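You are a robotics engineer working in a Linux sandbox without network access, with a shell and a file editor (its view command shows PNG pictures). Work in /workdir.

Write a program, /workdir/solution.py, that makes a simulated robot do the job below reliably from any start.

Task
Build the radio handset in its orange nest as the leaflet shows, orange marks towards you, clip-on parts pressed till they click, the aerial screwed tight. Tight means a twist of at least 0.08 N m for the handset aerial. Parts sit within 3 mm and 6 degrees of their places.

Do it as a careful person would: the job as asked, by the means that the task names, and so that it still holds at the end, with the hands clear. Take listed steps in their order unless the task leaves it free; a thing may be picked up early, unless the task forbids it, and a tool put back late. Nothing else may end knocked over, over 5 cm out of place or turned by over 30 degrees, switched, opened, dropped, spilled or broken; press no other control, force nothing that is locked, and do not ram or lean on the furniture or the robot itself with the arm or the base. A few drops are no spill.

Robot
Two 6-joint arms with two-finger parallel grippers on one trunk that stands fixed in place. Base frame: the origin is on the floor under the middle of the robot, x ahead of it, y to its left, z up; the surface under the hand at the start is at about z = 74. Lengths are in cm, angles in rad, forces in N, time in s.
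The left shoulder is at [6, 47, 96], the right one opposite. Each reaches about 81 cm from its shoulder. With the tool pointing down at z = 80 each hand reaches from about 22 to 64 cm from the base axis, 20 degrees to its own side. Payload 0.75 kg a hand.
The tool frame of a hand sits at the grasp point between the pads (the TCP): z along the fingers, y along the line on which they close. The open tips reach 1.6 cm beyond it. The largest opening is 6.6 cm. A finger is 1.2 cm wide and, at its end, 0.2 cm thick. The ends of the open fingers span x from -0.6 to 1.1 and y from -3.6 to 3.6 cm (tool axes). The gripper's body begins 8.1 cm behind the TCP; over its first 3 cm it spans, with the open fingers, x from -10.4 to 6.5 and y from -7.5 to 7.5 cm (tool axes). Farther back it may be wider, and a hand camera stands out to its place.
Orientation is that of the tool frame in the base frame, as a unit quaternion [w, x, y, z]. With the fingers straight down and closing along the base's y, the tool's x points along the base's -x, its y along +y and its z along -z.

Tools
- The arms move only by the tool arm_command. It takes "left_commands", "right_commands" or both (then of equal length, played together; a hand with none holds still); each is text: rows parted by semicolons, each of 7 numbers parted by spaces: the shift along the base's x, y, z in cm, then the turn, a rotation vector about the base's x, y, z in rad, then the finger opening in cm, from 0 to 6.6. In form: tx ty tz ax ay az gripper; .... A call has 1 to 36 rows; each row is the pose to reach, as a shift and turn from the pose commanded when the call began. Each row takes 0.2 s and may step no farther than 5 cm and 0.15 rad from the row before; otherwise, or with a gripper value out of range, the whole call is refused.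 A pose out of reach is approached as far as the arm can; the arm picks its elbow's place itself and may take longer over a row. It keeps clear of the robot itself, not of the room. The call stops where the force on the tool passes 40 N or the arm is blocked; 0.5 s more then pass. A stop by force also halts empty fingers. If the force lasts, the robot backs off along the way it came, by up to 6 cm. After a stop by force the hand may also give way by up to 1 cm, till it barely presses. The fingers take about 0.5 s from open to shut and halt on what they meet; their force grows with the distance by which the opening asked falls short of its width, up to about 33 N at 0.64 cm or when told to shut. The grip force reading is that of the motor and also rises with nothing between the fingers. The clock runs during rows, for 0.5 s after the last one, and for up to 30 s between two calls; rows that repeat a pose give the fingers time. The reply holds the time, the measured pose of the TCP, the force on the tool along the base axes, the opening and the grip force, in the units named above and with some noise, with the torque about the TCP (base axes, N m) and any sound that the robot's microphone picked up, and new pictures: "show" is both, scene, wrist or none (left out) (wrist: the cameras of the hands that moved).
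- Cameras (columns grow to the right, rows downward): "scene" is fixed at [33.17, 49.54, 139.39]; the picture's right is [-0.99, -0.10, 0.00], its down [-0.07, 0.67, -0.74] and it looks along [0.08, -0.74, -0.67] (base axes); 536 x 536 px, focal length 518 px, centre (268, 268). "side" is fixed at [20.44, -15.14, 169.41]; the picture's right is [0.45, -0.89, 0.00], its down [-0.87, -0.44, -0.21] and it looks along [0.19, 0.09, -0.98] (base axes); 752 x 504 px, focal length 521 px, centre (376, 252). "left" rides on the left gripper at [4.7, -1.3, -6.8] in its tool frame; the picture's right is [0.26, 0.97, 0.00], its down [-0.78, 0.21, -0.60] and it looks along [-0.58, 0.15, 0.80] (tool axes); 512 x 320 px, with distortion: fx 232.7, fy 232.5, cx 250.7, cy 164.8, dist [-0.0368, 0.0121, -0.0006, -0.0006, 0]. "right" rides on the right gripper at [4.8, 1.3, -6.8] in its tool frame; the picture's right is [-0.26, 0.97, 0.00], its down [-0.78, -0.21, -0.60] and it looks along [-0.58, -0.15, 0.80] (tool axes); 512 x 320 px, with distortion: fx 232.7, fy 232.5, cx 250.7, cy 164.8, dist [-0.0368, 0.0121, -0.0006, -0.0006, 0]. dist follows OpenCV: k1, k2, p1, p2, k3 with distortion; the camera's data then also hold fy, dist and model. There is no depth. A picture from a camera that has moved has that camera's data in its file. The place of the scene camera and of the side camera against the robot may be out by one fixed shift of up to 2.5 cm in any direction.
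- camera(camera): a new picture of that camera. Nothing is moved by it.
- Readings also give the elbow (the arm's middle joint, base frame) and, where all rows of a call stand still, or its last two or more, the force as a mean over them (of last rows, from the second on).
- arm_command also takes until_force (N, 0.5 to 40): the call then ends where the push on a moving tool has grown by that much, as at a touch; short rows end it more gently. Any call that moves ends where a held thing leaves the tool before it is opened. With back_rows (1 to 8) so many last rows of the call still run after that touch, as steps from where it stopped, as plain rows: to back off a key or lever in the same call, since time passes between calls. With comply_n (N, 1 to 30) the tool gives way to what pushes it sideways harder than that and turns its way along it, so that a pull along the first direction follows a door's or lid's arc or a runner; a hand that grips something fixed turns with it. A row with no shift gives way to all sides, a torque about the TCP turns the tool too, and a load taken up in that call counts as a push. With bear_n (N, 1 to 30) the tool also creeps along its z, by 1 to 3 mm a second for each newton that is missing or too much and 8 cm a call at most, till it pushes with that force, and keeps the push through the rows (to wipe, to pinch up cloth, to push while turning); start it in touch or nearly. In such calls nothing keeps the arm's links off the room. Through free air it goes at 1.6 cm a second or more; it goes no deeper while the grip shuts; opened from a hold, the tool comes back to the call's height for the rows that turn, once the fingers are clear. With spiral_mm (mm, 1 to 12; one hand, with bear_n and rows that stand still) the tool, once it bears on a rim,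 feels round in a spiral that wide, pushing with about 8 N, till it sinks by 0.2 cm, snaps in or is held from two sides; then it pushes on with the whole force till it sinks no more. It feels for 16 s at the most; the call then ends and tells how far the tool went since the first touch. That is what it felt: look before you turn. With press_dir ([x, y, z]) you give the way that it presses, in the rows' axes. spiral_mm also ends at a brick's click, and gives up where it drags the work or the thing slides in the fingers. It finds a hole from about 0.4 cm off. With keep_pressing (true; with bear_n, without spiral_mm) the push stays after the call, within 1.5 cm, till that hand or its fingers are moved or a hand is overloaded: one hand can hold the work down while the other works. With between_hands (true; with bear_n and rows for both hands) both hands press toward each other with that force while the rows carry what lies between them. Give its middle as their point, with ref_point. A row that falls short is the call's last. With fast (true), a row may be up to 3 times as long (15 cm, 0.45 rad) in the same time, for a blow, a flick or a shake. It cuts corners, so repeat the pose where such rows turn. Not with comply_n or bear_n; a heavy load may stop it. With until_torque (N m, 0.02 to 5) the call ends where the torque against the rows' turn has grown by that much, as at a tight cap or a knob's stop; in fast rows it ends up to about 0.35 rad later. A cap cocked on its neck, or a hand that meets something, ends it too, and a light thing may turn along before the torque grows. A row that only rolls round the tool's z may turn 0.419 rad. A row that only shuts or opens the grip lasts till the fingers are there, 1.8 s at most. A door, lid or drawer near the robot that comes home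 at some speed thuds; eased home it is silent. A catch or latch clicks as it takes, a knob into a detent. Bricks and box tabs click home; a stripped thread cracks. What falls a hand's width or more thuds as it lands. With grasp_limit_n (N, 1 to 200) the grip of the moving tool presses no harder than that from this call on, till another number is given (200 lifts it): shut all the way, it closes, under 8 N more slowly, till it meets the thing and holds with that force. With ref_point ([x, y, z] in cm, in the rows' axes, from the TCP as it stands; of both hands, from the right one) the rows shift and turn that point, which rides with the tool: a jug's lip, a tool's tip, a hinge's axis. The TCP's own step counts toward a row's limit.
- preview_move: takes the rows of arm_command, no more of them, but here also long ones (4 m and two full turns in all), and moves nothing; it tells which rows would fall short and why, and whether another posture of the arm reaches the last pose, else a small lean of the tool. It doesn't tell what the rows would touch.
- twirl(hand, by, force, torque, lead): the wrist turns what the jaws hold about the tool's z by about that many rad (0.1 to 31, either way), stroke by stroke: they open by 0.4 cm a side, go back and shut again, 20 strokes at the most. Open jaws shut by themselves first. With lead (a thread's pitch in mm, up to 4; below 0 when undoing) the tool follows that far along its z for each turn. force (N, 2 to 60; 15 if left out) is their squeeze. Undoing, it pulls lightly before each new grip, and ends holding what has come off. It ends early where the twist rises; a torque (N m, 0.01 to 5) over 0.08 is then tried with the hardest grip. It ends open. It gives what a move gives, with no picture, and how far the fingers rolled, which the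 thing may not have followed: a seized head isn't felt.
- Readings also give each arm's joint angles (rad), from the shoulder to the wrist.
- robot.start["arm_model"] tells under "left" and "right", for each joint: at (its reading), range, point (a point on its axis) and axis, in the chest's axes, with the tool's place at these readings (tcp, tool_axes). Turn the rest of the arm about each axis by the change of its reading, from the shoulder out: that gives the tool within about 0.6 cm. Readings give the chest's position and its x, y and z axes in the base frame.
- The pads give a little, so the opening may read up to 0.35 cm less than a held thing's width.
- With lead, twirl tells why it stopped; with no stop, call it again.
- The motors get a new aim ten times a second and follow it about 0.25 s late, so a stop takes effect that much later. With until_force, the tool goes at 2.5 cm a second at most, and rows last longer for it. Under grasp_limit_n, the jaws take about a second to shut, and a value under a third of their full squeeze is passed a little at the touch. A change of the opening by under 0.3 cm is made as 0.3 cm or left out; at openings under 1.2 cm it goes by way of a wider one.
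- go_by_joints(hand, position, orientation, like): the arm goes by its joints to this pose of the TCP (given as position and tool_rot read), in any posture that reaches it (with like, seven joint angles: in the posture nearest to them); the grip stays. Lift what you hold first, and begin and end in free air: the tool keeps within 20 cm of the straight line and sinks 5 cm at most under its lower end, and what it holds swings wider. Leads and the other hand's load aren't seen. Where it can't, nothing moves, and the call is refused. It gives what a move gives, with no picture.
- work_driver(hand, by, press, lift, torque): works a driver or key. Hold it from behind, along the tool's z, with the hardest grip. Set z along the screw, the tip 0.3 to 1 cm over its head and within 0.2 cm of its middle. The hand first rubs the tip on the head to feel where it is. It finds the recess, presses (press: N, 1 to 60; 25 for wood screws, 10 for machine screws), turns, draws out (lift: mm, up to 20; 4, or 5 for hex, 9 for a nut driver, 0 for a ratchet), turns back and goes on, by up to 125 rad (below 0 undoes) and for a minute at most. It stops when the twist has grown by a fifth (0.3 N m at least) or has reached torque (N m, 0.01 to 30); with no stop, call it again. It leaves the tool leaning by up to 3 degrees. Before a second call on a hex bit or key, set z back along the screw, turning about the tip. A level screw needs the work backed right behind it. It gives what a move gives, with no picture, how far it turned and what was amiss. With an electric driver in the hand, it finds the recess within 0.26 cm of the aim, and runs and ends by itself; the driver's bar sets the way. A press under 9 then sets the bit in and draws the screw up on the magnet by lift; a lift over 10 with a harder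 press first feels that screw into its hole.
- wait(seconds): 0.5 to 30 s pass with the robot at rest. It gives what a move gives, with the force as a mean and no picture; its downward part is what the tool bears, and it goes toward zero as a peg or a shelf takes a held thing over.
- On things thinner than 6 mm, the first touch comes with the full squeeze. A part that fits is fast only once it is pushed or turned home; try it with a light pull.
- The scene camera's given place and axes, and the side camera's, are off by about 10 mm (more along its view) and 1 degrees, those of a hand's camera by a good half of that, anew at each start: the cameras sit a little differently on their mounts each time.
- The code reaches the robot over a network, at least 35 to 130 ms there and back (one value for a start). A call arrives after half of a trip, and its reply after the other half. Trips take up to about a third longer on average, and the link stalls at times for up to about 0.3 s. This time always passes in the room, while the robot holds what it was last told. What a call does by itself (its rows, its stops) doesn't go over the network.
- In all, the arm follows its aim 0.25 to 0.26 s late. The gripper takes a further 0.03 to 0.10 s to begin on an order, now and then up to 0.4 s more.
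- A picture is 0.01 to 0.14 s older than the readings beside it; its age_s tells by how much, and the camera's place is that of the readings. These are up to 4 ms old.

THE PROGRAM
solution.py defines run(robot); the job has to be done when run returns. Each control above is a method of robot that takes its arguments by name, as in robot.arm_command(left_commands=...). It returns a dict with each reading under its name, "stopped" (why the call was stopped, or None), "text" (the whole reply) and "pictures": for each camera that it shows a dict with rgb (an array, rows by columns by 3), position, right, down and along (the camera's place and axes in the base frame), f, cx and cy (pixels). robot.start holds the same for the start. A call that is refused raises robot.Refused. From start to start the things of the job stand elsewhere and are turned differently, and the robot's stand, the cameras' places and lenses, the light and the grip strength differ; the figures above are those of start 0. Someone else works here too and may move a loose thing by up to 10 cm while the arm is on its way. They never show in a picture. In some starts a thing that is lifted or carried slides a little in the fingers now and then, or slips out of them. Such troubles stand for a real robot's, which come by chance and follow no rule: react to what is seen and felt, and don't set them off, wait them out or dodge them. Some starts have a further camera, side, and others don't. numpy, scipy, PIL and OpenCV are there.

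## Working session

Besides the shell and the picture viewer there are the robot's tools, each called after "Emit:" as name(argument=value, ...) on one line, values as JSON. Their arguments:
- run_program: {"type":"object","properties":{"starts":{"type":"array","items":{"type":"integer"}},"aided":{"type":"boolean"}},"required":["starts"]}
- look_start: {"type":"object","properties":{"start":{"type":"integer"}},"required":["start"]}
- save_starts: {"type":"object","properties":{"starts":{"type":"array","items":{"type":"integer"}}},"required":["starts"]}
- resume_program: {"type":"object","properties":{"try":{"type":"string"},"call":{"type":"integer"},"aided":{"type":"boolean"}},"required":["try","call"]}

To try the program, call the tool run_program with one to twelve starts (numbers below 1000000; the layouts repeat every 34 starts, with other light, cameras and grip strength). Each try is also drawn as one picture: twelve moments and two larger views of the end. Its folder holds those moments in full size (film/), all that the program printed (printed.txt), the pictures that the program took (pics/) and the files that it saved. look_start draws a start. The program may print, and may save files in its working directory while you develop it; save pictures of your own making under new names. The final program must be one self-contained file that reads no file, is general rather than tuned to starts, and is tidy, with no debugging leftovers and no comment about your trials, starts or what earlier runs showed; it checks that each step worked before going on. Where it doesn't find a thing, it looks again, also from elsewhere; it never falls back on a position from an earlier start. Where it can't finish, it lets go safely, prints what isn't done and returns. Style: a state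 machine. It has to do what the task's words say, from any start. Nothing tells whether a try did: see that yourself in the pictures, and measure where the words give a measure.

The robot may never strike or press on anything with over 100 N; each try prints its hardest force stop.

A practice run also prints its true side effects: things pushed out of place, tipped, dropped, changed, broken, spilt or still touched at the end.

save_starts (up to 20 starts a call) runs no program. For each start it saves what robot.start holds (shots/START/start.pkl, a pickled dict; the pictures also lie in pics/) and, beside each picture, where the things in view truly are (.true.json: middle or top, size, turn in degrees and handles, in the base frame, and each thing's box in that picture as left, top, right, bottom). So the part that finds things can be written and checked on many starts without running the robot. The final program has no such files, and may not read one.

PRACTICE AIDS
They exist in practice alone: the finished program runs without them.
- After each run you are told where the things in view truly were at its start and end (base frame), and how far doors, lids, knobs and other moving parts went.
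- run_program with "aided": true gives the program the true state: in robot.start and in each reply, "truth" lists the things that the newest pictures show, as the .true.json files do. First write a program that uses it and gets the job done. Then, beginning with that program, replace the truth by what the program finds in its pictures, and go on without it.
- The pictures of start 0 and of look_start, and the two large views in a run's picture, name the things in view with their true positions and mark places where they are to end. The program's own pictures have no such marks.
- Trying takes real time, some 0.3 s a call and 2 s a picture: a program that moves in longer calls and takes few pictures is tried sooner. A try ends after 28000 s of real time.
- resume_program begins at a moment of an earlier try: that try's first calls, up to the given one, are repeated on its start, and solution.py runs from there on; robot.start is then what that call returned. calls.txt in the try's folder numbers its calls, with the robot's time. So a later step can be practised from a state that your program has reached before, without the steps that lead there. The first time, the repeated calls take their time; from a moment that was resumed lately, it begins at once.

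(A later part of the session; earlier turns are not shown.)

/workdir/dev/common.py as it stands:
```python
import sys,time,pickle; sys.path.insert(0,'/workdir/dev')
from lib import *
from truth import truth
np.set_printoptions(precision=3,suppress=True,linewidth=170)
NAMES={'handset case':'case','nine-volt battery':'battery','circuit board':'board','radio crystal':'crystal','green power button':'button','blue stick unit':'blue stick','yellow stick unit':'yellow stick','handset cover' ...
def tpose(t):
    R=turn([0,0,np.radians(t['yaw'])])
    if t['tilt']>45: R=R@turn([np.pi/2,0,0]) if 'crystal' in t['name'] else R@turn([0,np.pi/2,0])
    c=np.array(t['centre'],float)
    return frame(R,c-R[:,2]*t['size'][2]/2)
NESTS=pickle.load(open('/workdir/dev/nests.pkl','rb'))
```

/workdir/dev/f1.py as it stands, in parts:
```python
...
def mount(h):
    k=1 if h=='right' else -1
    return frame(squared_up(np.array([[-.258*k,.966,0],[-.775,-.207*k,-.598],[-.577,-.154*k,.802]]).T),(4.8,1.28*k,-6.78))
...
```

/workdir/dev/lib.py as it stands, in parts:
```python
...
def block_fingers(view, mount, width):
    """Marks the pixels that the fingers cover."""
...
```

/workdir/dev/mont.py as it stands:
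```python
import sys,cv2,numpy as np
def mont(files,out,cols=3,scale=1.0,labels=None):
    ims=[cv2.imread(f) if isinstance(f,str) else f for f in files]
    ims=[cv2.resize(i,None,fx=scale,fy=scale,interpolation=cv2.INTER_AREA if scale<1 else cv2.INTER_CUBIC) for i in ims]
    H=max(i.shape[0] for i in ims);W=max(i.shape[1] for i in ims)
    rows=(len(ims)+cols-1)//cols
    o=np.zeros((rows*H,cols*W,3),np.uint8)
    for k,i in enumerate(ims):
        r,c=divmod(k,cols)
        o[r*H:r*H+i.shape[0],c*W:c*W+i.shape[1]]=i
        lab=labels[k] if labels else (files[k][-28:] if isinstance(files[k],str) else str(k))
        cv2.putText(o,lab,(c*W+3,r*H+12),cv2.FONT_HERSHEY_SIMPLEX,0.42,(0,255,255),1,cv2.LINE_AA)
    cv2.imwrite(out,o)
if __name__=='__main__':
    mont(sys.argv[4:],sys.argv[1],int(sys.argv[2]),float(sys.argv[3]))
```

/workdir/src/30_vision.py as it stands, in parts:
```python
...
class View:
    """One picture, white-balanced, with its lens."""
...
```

Emit:
run_program(starts=[0,3,5,8,10,13,16,21,24,28,30,32], aided=true)

```text
start 0: the program ran to its end; ended at 57 s after 16 calls; force stops 0; side effects: none; picture: runs/014_start0/film.png
truly, at the start (base frame, cm): handset case middle [30.7, 0.3, 74.8], turned 110.0 degrees; nine-volt battery middle [33.4, -27.4, 74.8], turned -62.0 degrees; circuit board middle [47.2, 9.4, 74.8], turned -2.0 degrees; radio crystal middle [36.9, -21.5, 74.4], turned -35.0 degrees; green power button middle [49.6, -1.3, 74.6], turned 178.0 degrees; blue stick unit middle [40.7, -6.4, 75.3], turned 171.0 degrees; yellow stick unit middle [32.5, -19.4, 75.3], turned 66.0 degrees; handset cover middle [48.4, -31.8, 76.0], turned -82.0 degrees; handset aerial middle [55.6, -26.6, 78.5], turned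 -104.0 degrees; red lamp lens middle [32.8, -9.7, 74.7], turned 89.0 degrees; blue thumb cap middle [40.2, -26.5, 74.7], turned 28.0 degrees; yellow thumb cap middle [39.3, -16.6, 74.7], turned -17.0 degrees; new white gear middle [40.2, 25.5, 75.1], turned -90.0 degrees; green gear middle [47.2, 35.9, 76.2], turned -90.0 degrees
truly, at the end (base frame, cm): handset case middle [30.7, 0.3, 74.8], turned 110.0 degrees; nine-volt battery middle [33.4, -27.4, 74.8], turned -62.0 degrees; circuit board middle [47.2, 9.4, 74.8], turned -2.0 degrees; radio crystal middle [36.9, -21.5, 74.4], turned -35.0 degrees; green power button middle [49.6, -1.3, 74.6], turned 178.0 degrees; blue stick unit middle [40.7, -6.4, 75.3], turned 171.0 degrees; yellow stick unit middle [32.5, -19.4, 75.3], turned 66.0 degrees; handset cover middle [48.4, -31.8, 76.0], turned -82.0 degrees; handset aerial middle [55.6, -26.6, 78.5], turned -104.0 degrees; red lamp lens middle [32.8, -9.7, 74.7], turned 89.0 degrees; blue thumb cap middle [40.2, -26.5, 74.7], turned 28.0 degrees; yellow thumb cap middle [39.3, -16.6, 74.7], turned -17.0 degrees; red thumb nut middle [47.2, 42.0, 80.3], turned -90.0 degrees; clear bridge middle [47.2, 42.0, 79.1], turned -90.0 degrees; blue gear middle [47.2, 42.0, 76.8], turned -90.0 degrees; gearbox case middle [47.2, 42.0, 77.6], turned -90.0 degrees
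t 57.2

start 3: the program ran to its end; ended at 57 s after 16 calls; force stops 0; side effects: none; picture: runs/014_start3/film.png
truly, at the start (base frame, cm): handset case middle [39.7, 2.6, 74.8], turned 30.0 degrees; nine-volt battery middle [42.4, 14.7, 74.8], turned -24.0 degrees; circuit board middle [56.5, 25.3, 74.8], turned 177.0 degrees; radio crystal middle [39.9, -12.0, 74.4], turned 89.0 degrees; green power button middle [44.6, 32.0, 74.6], turned 8.0 degrees; blue stick unit middle [46.0, -6.9, 75.3], turned 28.0 degrees; yellow stick unit middle [44.6, -13.0, 75.3], turned -149.0 degrees; handset cover middle [63.8, 1.1, 76.0], turned -79.0 degrees; handset aerial middle [55.8, -12.4, 78.5], turned -81.0 degrees; red lamp lens middle [49.4, 19.3, 74.7], turned -117.0 degrees; blue thumb cap middle [34.9, -11.9, 74.7], turned -19.0 degrees; yellow thumb cap middle [44.3, -18.9, 74.7], turned -111.0 degrees; new white gear middle [45.2, 45.5, 75.1], turned -90.0 degrees
truly, at the end (base frame, cm): handset case middle [39.7, 2.6, 74.8], turned 30.0 degrees; nine-volt battery middle [42.4, 14.7, 74.8], turned -24.0 degrees; circuit board middle [56.5, 25.3, 74.8], turned 177.0 degrees; radio crystal middle [39.9, -12.0, 74.4], turned 89.0 degrees; green power button middle [44.6, 32.0, 74.6], turned 8.0 degrees; blue stick unit middle [46.0, -6.9, 75.3], turned 28.0 degrees; yellow stick unit middle [44.6, -13.0, 75.3], turned -149.0 degrees; handset cover middle [63.8, 1.1, 76.0], turned -79.0 degrees; handset aerial middle [55.8, -12.4, 78.5], turned -81.0 degrees; red lamp lens middle [49.4, 19.3, 74.7], turned -117.0 degrees; blue thumb cap middle [34.9, -11.9, 74.7], turned -19.0 degrees; yellow thumb cap middle [44.3, -18.9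, 74.7], turned -111.0 degrees; new white gear middle [45.2, 45.5, 75.1], turned -90.0 degrees; red thumb nut middle [52.2, 62.0, 80.3], turned -90.0 degrees; green gear middle [52.2, 55.9, 76.2], turned -90.0 degrees; clear bridge middle [52.2, 62.0, 79.1], turned -90.0 degrees
t 56.7

start 5: the program ran to its end; ended at 58 s after 16 calls; force stops 0; side effects: none; picture: runs/014_start5/film.png
truly, at the start (base frame, cm): handset case middle [47.5, -20.3, 74.8], turned 109.0 degrees; nine-volt battery middle [59.0, 15.0, 74.8], turned -46.0 degrees; circuit board middle [37.0, 35.0, 74.8], turned 81.0 degrees; radio crystal middle [34.9, 12.0, 74.4], turned 34.0 degrees; green power button middle [49.5, 25.3, 74.6], turned -120.0 degrees; blue stick unit middle [34.4, 0.7, 75.3], turned -43.0 degrees; yellow stick unit middle [42.1, -5.0, 75.3], turned 57.0 degrees; handset cover middle [62.1, 3.6, 76.0], turned 95.0 degrees; handset aerial middle [57.2, -19.8, 78.5], turned -61.0 degrees; red lamp lens middle [52.7, 17.9, 74.7], turned 141.0 degrees; blue thumb cap middle [56.1, -11.1, 74.7], turned 170.0 degrees; yellow thumb cap middle [62.1, -22.8, 74.7], turned 6.0 degrees; new white gear middle [45.2, 40.5, 75.1], turned -90.0 degrees
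truly, at the end (base frame, cm): handset case middle [47.5, -20.3, 74.8], turned 109.0 degrees; nine-volt battery middle [59.0, 15.0, 74.8], turned -46.0 degrees; circuit board middle [37.0, 35.0, 74.8], turned 81.0 degrees; radio crystal middle [34.9, 12.0, 74.4], turned 34.0 degrees; green power button middle [49.5, 25.3, 74.6], turned -120.0 degrees; blue stick unit middle [34.4, 0.7, 75.3], turned -43.0 degrees; yellow stick unit middle [42.1, -5.0, 75.3], turned 57.0 degrees; handset cover middle [62.1, 3.6, 76.0], turned 95.0 degrees; handset aerial middle [57.2, -19.8, 78.5], turned -61.0 degrees; red lamp lens middle [52.7, 17.9, 74.7], turned 141.0 degrees; blue thumb cap middle [56.1, -11.1, 74.7], turned 170.0 degrees; yellow thumb cap middle [62.1, -22.8, 74.7], turned 6.0 degrees; new white gear middle [45.2, 40.5, 75.1], turned -90.0 degrees; red thumb nut middle [52.2, 57.0, 80.3], turned -90.0 degrees; clear bridge middle [52.2, 57.0, 79.1], turned -90.0 degrees; green gear middle [52.2, 50.9, 76.2], turned -90.0 degrees
t 58.1

start 8: the program ran to its end; ended at 56 s after 16 calls; force stops 0; side effects: none; picture: runs/014_start8/film.png
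truly, at the start (base frame, cm): handset case middle [31.8, 11.0, 74.8], turned 115.0 degrees; nine-volt battery middle [41.7, -5.0, 74.8], turned -133.0 degrees; circuit board middle [34.1, 29.8, 74.8], turned -72.0 degrees; radio crystal middle [38.9, -12.4, 74.4], turned -49.0 degrees; green power button middle [41.3, 7.0, 74.6], turned -98.0 degrees; blue stick unit middle [47.6, -17.9, 75.3], turned 82.0 degrees; yellow stick unit middle [51.9, 17.3, 75.3], turned -111.0 degrees; handset cover middle [59.9, 9.3, 76.0], turned -84.0 degrees; handset aerial middle [54.1, -8.2, 78.5], turned -70.0 degrees; red lamp lens middle [53.0, 0.9, 74.7], turned -81.0 degrees; blue thumb cap middle [52.9, 8.2, 74.7], turned 9.0 degrees; yellow thumb cap middle [54.2, -4.1, 74.7], turned -83.0 degrees; new white gear middle [40.2, 45.5, 75.1], turned -90.0 degrees
truly, at the end (base frame, cm): handset case middle [31.8, 11.0, 74.8], turned 115.0 degrees; nine-volt battery middle [41.7, -5.0, 74.8], turned -133.0 degrees; circuit board middle [34.1, 29.8, 74.8], turned -72.0 degrees; radio crystal middle [38.9, -12.4, 74.4], turned -49.0 degrees; green power button middle [41.3, 7.0, 74.6], turned -98.0 degrees; blue stick unit middle [47.6, -17.9, 75.3], turned 82.0 degrees; yellow stick unit middle [51.9, 17.3, 75.3], turned -111.0 degrees; handset cover middle [59.9, 9.3, 76.0], turned -84.0 degrees; handset aerial middle [54.1, -8.2, 78.5], turned -70.0 degrees; red lamp lens middle [53.0, 0.9, 74.7], turned -81.0 degrees; blue thumb cap middle [52.9, 8.2, 74.7], turned 9.0 degrees; yellow thumb cap middle [54.2, -4.1, 74.7], turned -83.0 degrees; new white gear middle [40.2, 45.5, 75.1], turned -90.0 degrees; red thumb nut middle [47.2, 62.0, 80.3], turned -90.0 degrees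; green gear middle [47.2, 55.9, 76.2], turned -90.0 degrees; clear bridge middle [47.2, 62.0, 79.1], turned -90.0 degrees
t 56.5

start 10: the program ran to its end; ended at 57 s after 16 calls; force stops 0; side effects: none; picture: runs/014_start10/film.png
truly, at the start (base frame, cm): handset case middle [59.8, 24.8, 74.8], turned 105.0 degrees; nine-volt battery middle [64.0, -3.5, 74.8], turned 112.0 degrees; circuit board middle [40.8, 23.0, 74.8], turned -6.0 degrees; radio crystal middle [38.0, -21.7, 74.4], turned 50.0 degrees; green power button middle [62.8, 3.9, 74.6], turned -30.0 degrees; blue stick unit middle [41.4, -28.0, 75.3], turned 125.0 degrees; yellow stick unit middle [45.5, -20.6, 75.3], turned -93.0 degrees; handset cover middle [55.1, -21.5, 76.0], turned 85.0 degrees; handset aerial middle [61.2, -13.9, 78.5], turned -92.0 degrees; red lamp lens middle [36.8, 6.0, 74.7], turned -150.0 degrees; blue thumb cap middle [59.2, -2.7, 74.7], turned -156.0 degrees; yellow thumb cap middle [41.5, -10.4, 74.7], turned 7.0 degrees; new white gear middle [45.2, 35.5, 75.1], turned -90.0 degrees
truly, at the end (base frame, cm): handset case middle [59.8, 24.8, 74.8], turned 105.0 degrees; nine-volt battery middle [64.0, -3.5, 74.8], turned 112.0 degrees; circuit board middle [40.8, 23.0, 74.8], turned -6.0 degrees; radio crystal middle [38.0, -21.7, 74.4], turned 50.0 degrees; green power button middle [62.8, 3.9, 74.6], turned -30.0 degrees; blue stick unit middle [41.4, -28.0, 75.3], turned 125.0 degrees; yellow stick unit middle [45.5, -20.6, 75.3], turned -93.0 degrees; handset cover middle [55.1, -21.5, 76.0], turned 85.0 degrees; handset aerial middle [61.2, -13.9, 78.5], turned -92.0 degrees; red lamp lens middle [36.8, 6.0, 74.7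], turned -150.0 degrees; blue thumb cap middle [59.2, -2.7, 74.7], turned -156.0 degrees; yellow thumb cap middle [41.5, -10.4, 74.7], turned 7.0 degrees; new white gear middle [45.2, 35.5, 75.1], turned -90.0 degrees; red thumb nut middle [52.2, 52.0, 80.3], turned -90.0 degrees; clear bridge middle [52.2, 52.0, 79.1], turned -90.0 degrees; green gear middle [52.2, 45.9, 76.2], turned -90.0 degrees
t 56.7

start 13: the program ran to its end; ended at 58 s after 16 calls; force stops 0; side effects: none; picture: runs/014_start13/film.png
truly, at the start (base frame, cm): handset case middle [27.0, 13.2, 74.8], turned -82.0 degrees; nine-volt battery middle [38.4, -31.9, 74.8], turned 44.0 degrees; circuit board middle [40.7, 15.8, 74.8], turned 177.0 degrees; radio crystal middle [49.8, -27.6, 74.4], turned 80.0 degrees; green power button middle [25.1, -1.0, 74.6], turned 159.0 degrees; blue stick unit middle [54.9, -18.0, 75.3], turned 4.0 degrees; yellow stick unit middle [32.8, -12.0, 75.3], turned 107.0 degrees; handset cover middle [34.1, -22.6, 76.0], turned -164.0 degrees; handset aerial middle [49.8, -22.9, 78.5], turned -53.0 degrees; red lamp lens middle [30.2, 0.4, 74.7], turned 38.0 degrees; blue thumb cap middle [23.8, -21.2, 74.7], turned 166.0 degrees; yellow thumb cap middle [31.3, -30.4, 74.7], turned -65.0 degrees; new white gear middle [35.2, 30.5, 75.1], turned -90.0 degrees; handset leaflet middle [72.6, -3.8, 87.3], turned -100.0 degrees; green gear middle [42.2, 40.9, 76.2], turned -90.0 degrees; orange gear middle [42.2, 44.2, 75.9], turned -90.0 degrees
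truly, at the end (base frame, cm): handset case middle [27.0, 13.2, 74.8], turned -82.0 degrees; nine-volt battery middle [38.4, -31.9, 74.8], turned 44.0 degrees; circuit board middle [40.7, 15.8, 74.8], turned 177.0 degrees; green power button middle [25.1, -1.0, 74.6], turned 159.0 degrees; blue stick unit middle [54.9, -18.0, 75.3], turned 4.0 degrees; yellow stick unit middle [32.8, -12.0, 75.3], turned 107.0 degrees; handset cover middle [34.1, -22.6, 76.0], turned -164.0 degrees; handset aerial middle [49.8, -22.9, 78.5], turned -53.0 degrees; red lamp lens middle [30.2, 0.4, 74.7], turned 38.0 degrees; blue thumb cap middle [23.8, -21.2, 74.7], turned 166.0 degrees; yellow thumb cap middle [31.3, -30.4, 74.7], turned -65.0 degrees; red thumb nut middle [42.2, 47.0, 80.3], turned -90.0 degrees; clear bridge middle [42.2, 47.0, 79.1], turned -90.0 degrees; blue gear middle [42.2, 47.0, 76.8], turned -90.0 degrees; green gear middle [42.2, 40.9, 76.2], turned -90.0 degrees; orange gear middle [42.2, 44.2, 75.9], turned -90.0 degrees
t 57.7

start 16: the program ran to its end; ended at 57 s after 16 calls; force stops 0; side effects: none; picture: runs/014_start16/film.png
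truly, at the start (base frame, cm): handset case middle [32.5, 13.4, 74.8], turned 60.0 degrees; nine-volt battery middle [30.5, -12.6, 74.8], turned 115.0 degrees; circuit board middle [54.9, 32.7, 74.8], turned 98.0 degrees; radio crystal middle [41.9, -9.1, 74.4], turned -114.0 degrees; green power button middle [50.2, 17.5, 74.6], turned -42.0 degrees; blue stick unit middle [61.5, -10.2, 75.3], turned 64.0 degrees; yellow stick unit middle [34.9, -20.5, 75.3], turned -77.0 degrees; handset cover middle [59.5, 2.6, 76.0], turned -105.0 degrees; handset aerial middle [51.5, -13.7, 78.5], turned -116.0 degrees; red lamp lens middle [38.5, -10.3, 74.7], turned 67.0 degrees; blue thumb cap middle [52.1, 11.1, 74.7], turned -173.0 degrees; yellow thumb cap middle [63.5, 14.8, 74.7], turned 42.0 degrees
truly, at the end (base frame, cm): handset case middle [32.5, 13.4, 74.8], turned 60.0 degrees; nine-volt battery middle [30.5, -12.6, 74.8], turned 115.0 degrees; circuit board middle [54.9, 32.7, 74.8], turned 98.0 degrees; radio crystal middle [41.9, -9.1, 74.4], turned -114.0 degrees; green power button middle [50.2, 17.5, 74.6], turned -42.0 degrees; blue stick unit middle [61.5, -10.2, 75.3], turned 64.0 degrees; yellow stick unit middle [34.9, -20.5, 75.3], turned -77.0 degrees; handset cover middle [59.5, 2.6, 76.0], turned -105.0 degrees; handset aerial middle [51.5, -13.7, 78.5], turned -116.0 degrees; red lamp lens middle [38.5, -10.3, 74.7], turned 67.0 degrees; blue thumb cap middle [52.1, 11.1, 74.7], turned -173.0 degrees; yellow thumb cap middle [63.5, 14.8, 74.7], turned 42.0 degrees; new white gear middle [40.2, 45.5, 75.1], turned -90.0 degrees; red thumb nut middle [47.2, 62.0, 80.3], turned -90.0 degrees; green gear middle [47.2, 55.9, 76.2], turned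 -90.0 degrees; clear bridge middle [47.2, 62.0, 79.1], turned -90.0 degrees
t 57.4

start 21: the program ran to its end; ended at 57 s after 16 calls; force stops 0; side effects: none; picture: runs/014_start21/film.png
truly, at the start (base frame, cm): handset case middle [28.1, -2.7, 74.8], turned 28.0 degrees; nine-volt battery middle [47.3, -23.2, 74.8], turned 122.0 degrees; circuit board middle [46.3, 24.1, 74.8], turned 34.0 degrees; radio crystal middle [48.6, 0.2, 74.4], turned 150.0 degrees; green power button middle [36.4, 18.4, 74.6], turned -3.0 degrees; blue stick unit middle [50.3, -14.1, 75.3], turned -8.0 degrees; yellow stick unit middle [37.5, -31.6, 75.3], turned -149.0 degrees; handset cover middle [48.2, 11.7, 76.0], turned -177.0 degrees; handset aerial middle [54.0, -22.7, 78.5], turned -89.0 degrees; red lamp lens middle [36.1, -20.0, 74.7], turned 121.0 degrees; blue thumb cap middle [62.5, -24.5, 74.7], turned 137.0 degrees; yellow thumb cap middle [29.6, -20.1, 74.7], turned 112.0 degrees; handset leaflet middle [69.1, -0.1, 87.3], turned -90.0 degrees; new white gear middle [35.2, 35.5, 75.1], turned -90.0 degrees
truly, at the end (base frame, cm): handset case middle [28.1, -2.7, 74.8], turned 28.0 degrees; nine-volt battery middle [47.3, -23.2, 74.8], turned 122.0 degrees; circuit board middle [46.3, 24.1, 74.8], turned 34.0 degrees; radio crystal middle [48.6, 0.2, 74.4], turned 150.0 degrees; green power button middle [36.4, 18.4, 74.6], turned -3.0 degrees; blue stick unit middle [50.3, -14.1, 75.3], turned -8.0 degrees; yellow stick unit middle [37.5, -31.6, 75.3], turned -149.0 degrees; handset cover middle [48.2, 11.7, 76.0], turned -177.0 degrees; handset aerial middle [54.0, -22.7, 78.5], turned -89.0 degrees; red lamp lens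 middle [36.1, -20.0, 74.7], turned 121.0 degrees; blue thumb cap middle [62.5, -24.5, 74.7], turned 137.0 degrees; yellow thumb cap middle [29.6, -20.1, 74.7], turned 112.0 degrees; red thumb nut middle [42.2, 52.0, 80.3], turned -90.0 degrees; clear bridge middle [42.2, 52.0, 79.1], turned -90.0 degrees; new white gear middle [35.2, 35.5, 75.1], turned -90.0 degrees; green gear middle [42.2, 45.9, 76.2], turned -90.0 degrees
t 57.2

start 24: the program ran to its end; ended at 56 s after 16 calls; force stops 0; side effects: none; picture: runs/014_start24/film.png
truly, at the start (base frame, cm): handset case middle [30.9, 17.7, 74.8], turned 73.0 degrees; nine-volt battery middle [30.1, -30.4, 74.8], turned 45.0 degrees; circuit board middle [33.8, -8.8, 74.8], turned 61.0 degrees; radio crystal middle [45.8, -22.1, 74.4], turned 112.0 degrees; green power button middle [33.6, -18.6, 74.6], turned 109.0 degrees; blue stick unit middle [40.6, -30.1, 75.3], turned 22.0 degrees; yellow stick unit middle [33.7, -38.7, 75.3], turned 96.0 degrees; handset cover middle [57.0, -10.2, 76.0], turned -93.0 degrees; handset aerial middle [63.1, -25.3, 78.5], turned -105.0 degrees; red lamp lens middle [40.9, -21.1, 74.7], turned -111.0 degrees; blue thumb cap middle [42.1, -25.5, 74.7], turned -62.0 degrees; yellow thumb cap middle [41.6, -35.1, 74.7], turned 121.0 degrees; new white gear middle [40.2, 30.5, 75.1], turned -90.0 degrees; green cell middle [43.5, -71.2, 76.1], turned -50.0 degrees; green cell middle [49.7, -71.2, 76.1], turned 30.0 degrees; handset leaflet middle [75.7, -0.4, 87.3], turned -91.0 degrees
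truly, at the end (base frame, cm): handset case middle [30.9, 17.7, 74.8], turned 73.0 degrees; nine-volt battery middle [30.1, -30.4, 74.8], turned 45.0 degrees; circuit board middle [33.8, -8.8, 74.8], turned 61.0 degrees; radio crystal middle [45.8, -22.1, 74.4], turned 112.0 degrees; green power button middle [33.6, -18.6, 74.6], turned 109.0 degrees; blue stick unit middle [40.6, -30.1, 75.3], turned 22.0 degrees; yellow stick unit middle [33.7, -38.7, 75.3], turned 96.0 degrees; handset cover middle [57.0, -10.2, 76.0], turned -93.0 degrees; handset aerial middle [63.1, -25.3, 78.5], turned -105.0 degrees; red lamp lens middle [40.9, -21.1, 74.7], turned -111.0 degrees; blue thumb cap middle [42.1, -25.5, 74.7], turned -62.0 degrees; yellow thumb cap middle [41.6, -35.1, 74.7], turned 121.0 degrees; red thumb nut middle [47.2, 47.0, 80.3], turned -90.0 degrees; clear bridge middle [47.2, 47.0, 79.1], turned -90.0 degrees; blue gear middle [47.2, 47.0, 76.8], turned -90.0 degrees; green gear middle [47.2, 40.9, 76.2], turned -90.0 degrees
t 56.3

start 28: the program ran to its end; ended at 57 s after 16 calls; force stops 0; side effects: none; picture: runs/014_start28/film.png
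truly, at the start (base frame, cm): handset case middle [36.7, 15.4, 74.8], turned 95.0 degrees; nine-volt battery middle [41.4, -37.3, 74.8], turned 0.0 degrees; circuit board middle [41.1, -1.2, 74.8], turned 105.0 degrees; radio crystal middle [59.1, -23.7, 74.4], turned -11.0 degrees; green power button middle [48.7, 9.2, 74.6], turned 6.0 degrees; blue stick unit middle [32.6, -15.1, 75.3], turned -123.0 degrees; yellow stick unit middle [45.3, -25.6, 75.3], turned -26.0 degrees; handset cover middle [53.5, 17.1, 76.0], turned -11.0 degrees; handset aerial middle [60.6, -12.2, 78.5], turned -90.0 degrees; red lamp lens middle [51.6, 5.7, 74.7], turned -50.0 degrees; blue thumb cap middle [39.0, -11.6, 74.7], turned -139.0 degrees; yellow thumb cap middle [61.6, -7.3, 74.7], turned -60.0 degrees; new white gear middle [45.2, 30.5, 75.1], turned -90.0 degrees; handset leaflet middle [76.5, -6.9, 87.3], turned -87.0 degrees
truly, at the end (base frame, cm): handset case middle [36.7, 15.4, 74.8], turned 95.0 degrees; nine-volt battery middle [41.4, -37.3, 74.8], turned 0.0 degrees; circuit board middle [41.1, -1.2, 74.8], turned 105.0 degrees; radio crystal middle [59.1, -23.7, 74.4], turned -11.0 degrees; green power button middle [48.7, 9.2, 74.6], turned 6.0 degrees; blue stick unit middle [32.6, -15.1, 75.3], turned -123.0 degrees; yellow stick unit middle [45.3, -25.6, 75.3], turned -26.0 degrees; handset cover middle [53.5, 17.1, 76.0], turned -11.0 degrees; handset aerial middle [60.6, -12.2, 78.5], turned -90.0 degrees; red lamp lens middle [51.6, 5.7, 74.7], turned -50.0 degrees; blue thumb cap middle [39.0, -11.6, 74.7], turned -139.0 degrees; yellow thumb cap middle [61.6, -7.3, 74.7], turned -60.0 degrees; red thumb nut middle [52.2, 47.0, 80.3], turned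 -90.0 degrees; clear bridge middle [52.2, 47.0, 79.1], turned -90.0 degrees; blue gear middle [52.2, 47.0, 76.8], turned -90.0 degrees; new white gear middle [45.2, 30.5, 75.1], turned -90.0 degrees
t 56.9

start 30: the program ran to its end; ended at 56 s after 16 calls; force stops 0; side effects: none; picture: runs/014_start30/film.png
truly, at the start (base frame, cm): handset case middle [33.2, 10.2, 74.8], turned -13.0 degrees; nine-volt battery middle [40.9, -11.3, 74.8], turned 175.0 degrees; circuit board middle [41.0, 23.0, 74.8], turned -24.0 degrees; radio crystal middle [50.4, -11.9, 74.4], turned 18.0 degrees; green power button middle [39.9, 34.3, 74.6], turned -97.0 degrees; blue stick unit middle [31.3, -1.1, 75.3], turned -159.0 degrees; yellow stick unit middle [56.5, -15.2, 75.3], turned -37.0 degrees; handset cover middle [57.1, 4.2, 76.0], turned 95.0 degrees; handset aerial middle [49.2, -5.2, 78.5], turned -87.0 degrees; red lamp lens middle [59.3, 19.7, 74.7], turned 131.0 degrees; blue thumb cap middle [50.8, -16.6, 74.7], turned 88.0 degrees; yellow thumb cap middle [46.1, -15.8, 74.7], turned 23.0 degrees; new white gear middle [40.2, 45.5, 75.1], turned -90.0 degrees
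truly, at the end (base frame, cm): handset case middle [33.2, 10.2, 74.8], turned -13.0 degrees; nine-volt battery middle [40.9, -11.3, 74.8], turned 175.0 degrees; circuit board middle [41.0, 23.0, 74.8], turned -24.0 degrees; radio crystal middle [50.4, -11.9, 74.4], turned 18.0 degrees; green power button middle [39.9, 34.3, 74.6], turned -97.0 degrees; blue stick unit middle [31.3, -1.1, 75.3], turned -159.0 degrees; yellow stick unit middle [56.5, -15.2, 75.3], turned -37.0 degrees; handset cover middle [57.1, 4.2, 76.0], turned 95.0 degrees; handset aerial middle [49.2, -5.2, 78.5], turned -87.0 degrees; red lamp lens middle [59.3, 19.7, 74.7], turned 131.0 degrees; blue thumb cap middle [50.8, -16.6, 74.7], turned 88.0 degrees; yellow thumb cap middle [46.1, -15.8, 74.7], turned 23.0 degrees; new white gear middle [40.2, 45.5, 75.1], turned -90.0 degrees; red thumb nut middle [47.2, 62.0, 80.3], turned -90.0 degrees; green gear middle [47.2, 55.9, 76.2], turned -90.0 degrees; clear bridge middle [47.2, 62.0, 79.1], turned -90.0 degrees
t 56.1

start 32: the program ran to its end; ended at 56 s after 16 calls; force stops 0; side effects: none; picture: runs/014_start32/film.png
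truly, at the start (base frame, cm): handset case middle [32.8, -13.3, 74.8], turned 72.0 degrees; nine-volt battery middle [37.0, -36.1, 74.8], turned 12.0 degrees; circuit board middle [57.0, -9.6, 74.8], turned 76.0 degrees; radio crystal middle [57.4, -18.8, 74.4], turned 116.0 degrees; green power button middle [29.4, 3.9, 74.6], turned 113.0 degrees; blue stick unit middle [51.4, -29.4, 75.3], turned -162.0 degrees; yellow stick unit middle [35.4, -29.0, 75.3], turned 50.0 degrees; handset cover middle [63.7, -37.5, 76.0], turned 10.0 degrees; handset aerial middle [59.4, -29.7, 78.5], turned -92.0 degrees; red lamp lens middle [43.9, 5.7, 74.7], turned -132.0 degrees; blue thumb cap middle [38.1, 1.6, 74.7], turned -157.0 degrees; yellow thumb cap middle [40.5, -7.7, 74.7], turned 106.0 degrees; new white gear middle [40.2, 25.5, 75.1], turned -90.0 degrees
truly, at the end (base frame, cm): handset case middle [32.8, -13.3, 74.8], turned 72.0 degrees; nine-volt battery middle [37.0, -36.1, 74.8], turned 12.0 degrees; circuit board middle [57.0, -9.6, 74.8], turned 76.0 degrees; radio crystal middle [57.4, -18.8, 74.4], turned 116.0 degrees; green power button middle [29.4, 3.9, 74.6], turned 113.0 degrees; blue stick unit middle [51.4, -29.4, 75.3], turned -162.0 degrees; yellow stick unit middle [35.4, -29.0, 75.3], turned 50.0 degrees; handset cover middle [63.7, -37.5, 76.0], turned 10.0 degrees; handset aerial middle [59.4, -29.7, 78.5], turned -92.0 degrees; red lamp lens middle [43.9, 5.7, 74.7], turned -132.0 degrees; blue thumb cap middle [38.1, 1.6, 74.7], turned -157.0 degrees; yellow thumb cap middle [40.5, -7.7, 74.7], turned 106.0 degrees; red thumb nut middle [47.2, 42.0, 80.3], turned -90.0 degrees; clear bridge middle [47.2, 42.0, 79.1], turned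 -90.0 degrees; blue gear middle [47.2, 42.0, 76.8], turned -90.0 degrees; gearbox case middle [47.2, 42.0, 77.6], turned -90.0 degrees
t 56.4
```

```bash
ls /workdir/runs
```

```text
003_start1
004_start1
005_start21
006_start21
007_start1
007_start21
008_start1
008_start2
008_start3
008_start4
009_start1
010_start1
011_start1
012_start1
013_start23
014_start0
014_start10
014_start13
014_start16
014_start21
014_start24
014_start28
014_start3
014_start30
014_start32
014_start5
014_start8
```

```bash
cd /workdir; cd dev; python3 -c "
from viz import *
d=pickle.load(open('../runs/014_start0/log.pkl','rb'))['log']
mont([l['pic']['rgb'][...,::-1].copy() for l in d],'../tmp/a.png',3,1.0)"
```

```text
(no output)
```

View /workdir/tmp/a.png

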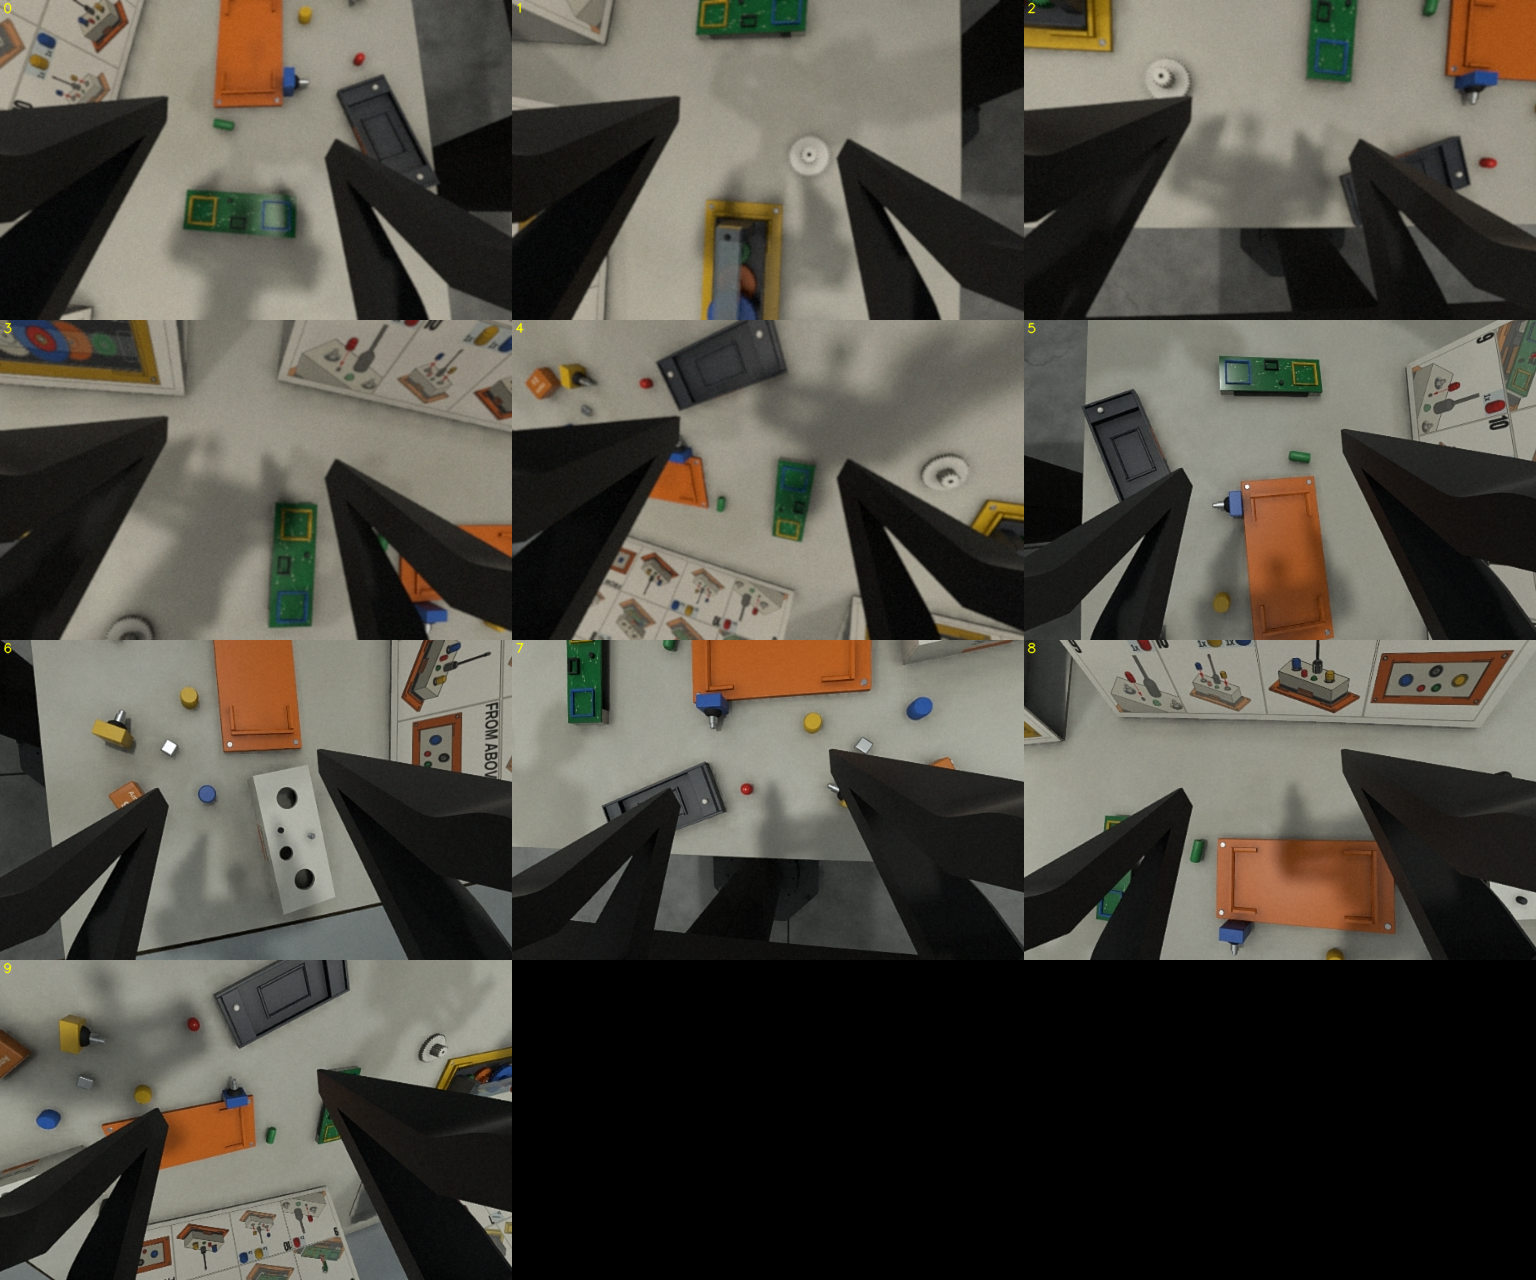

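```bash
cd /workdir/dev; cat > c1.py <<'E'
from viz import *
from f1 import mount
d=pickle.load(open('../runs/014_start0/log.pkl','rb'))['log']
ims=[]
for w in (6.6,3,0):
    v=View(d[7]['pic']);block_fingers(v,mount('right'),w);print(w,1-v.blocked.mean());ims.append(cv2.cvtColor(v.blocked*200,cv2.COLOR_GRAY2BGR))
mont(ims,'../tmp/a.png',3,0.6)
import collections
S=collections.defaultdict(list)
for f in glob.glob('../runs/014_*/log.pkl'):
    for l in pickle.load(open(f,'rb'))['log']:
        v=View(l['pic']);hsv=cv2.cvtColor(cv2.GaussianBlur(v.rgb,(0,0),.8),cv2.COLOR_RGB2HSV)
        if f.endswith('start0/log.pkl') and not S: print(l['truth'][0])
        S['x'].append(0)
E
python3 c1.py
```

```text
6.6 0.67054443359375
3 0.585491943359375
0 0.55093994140625
```

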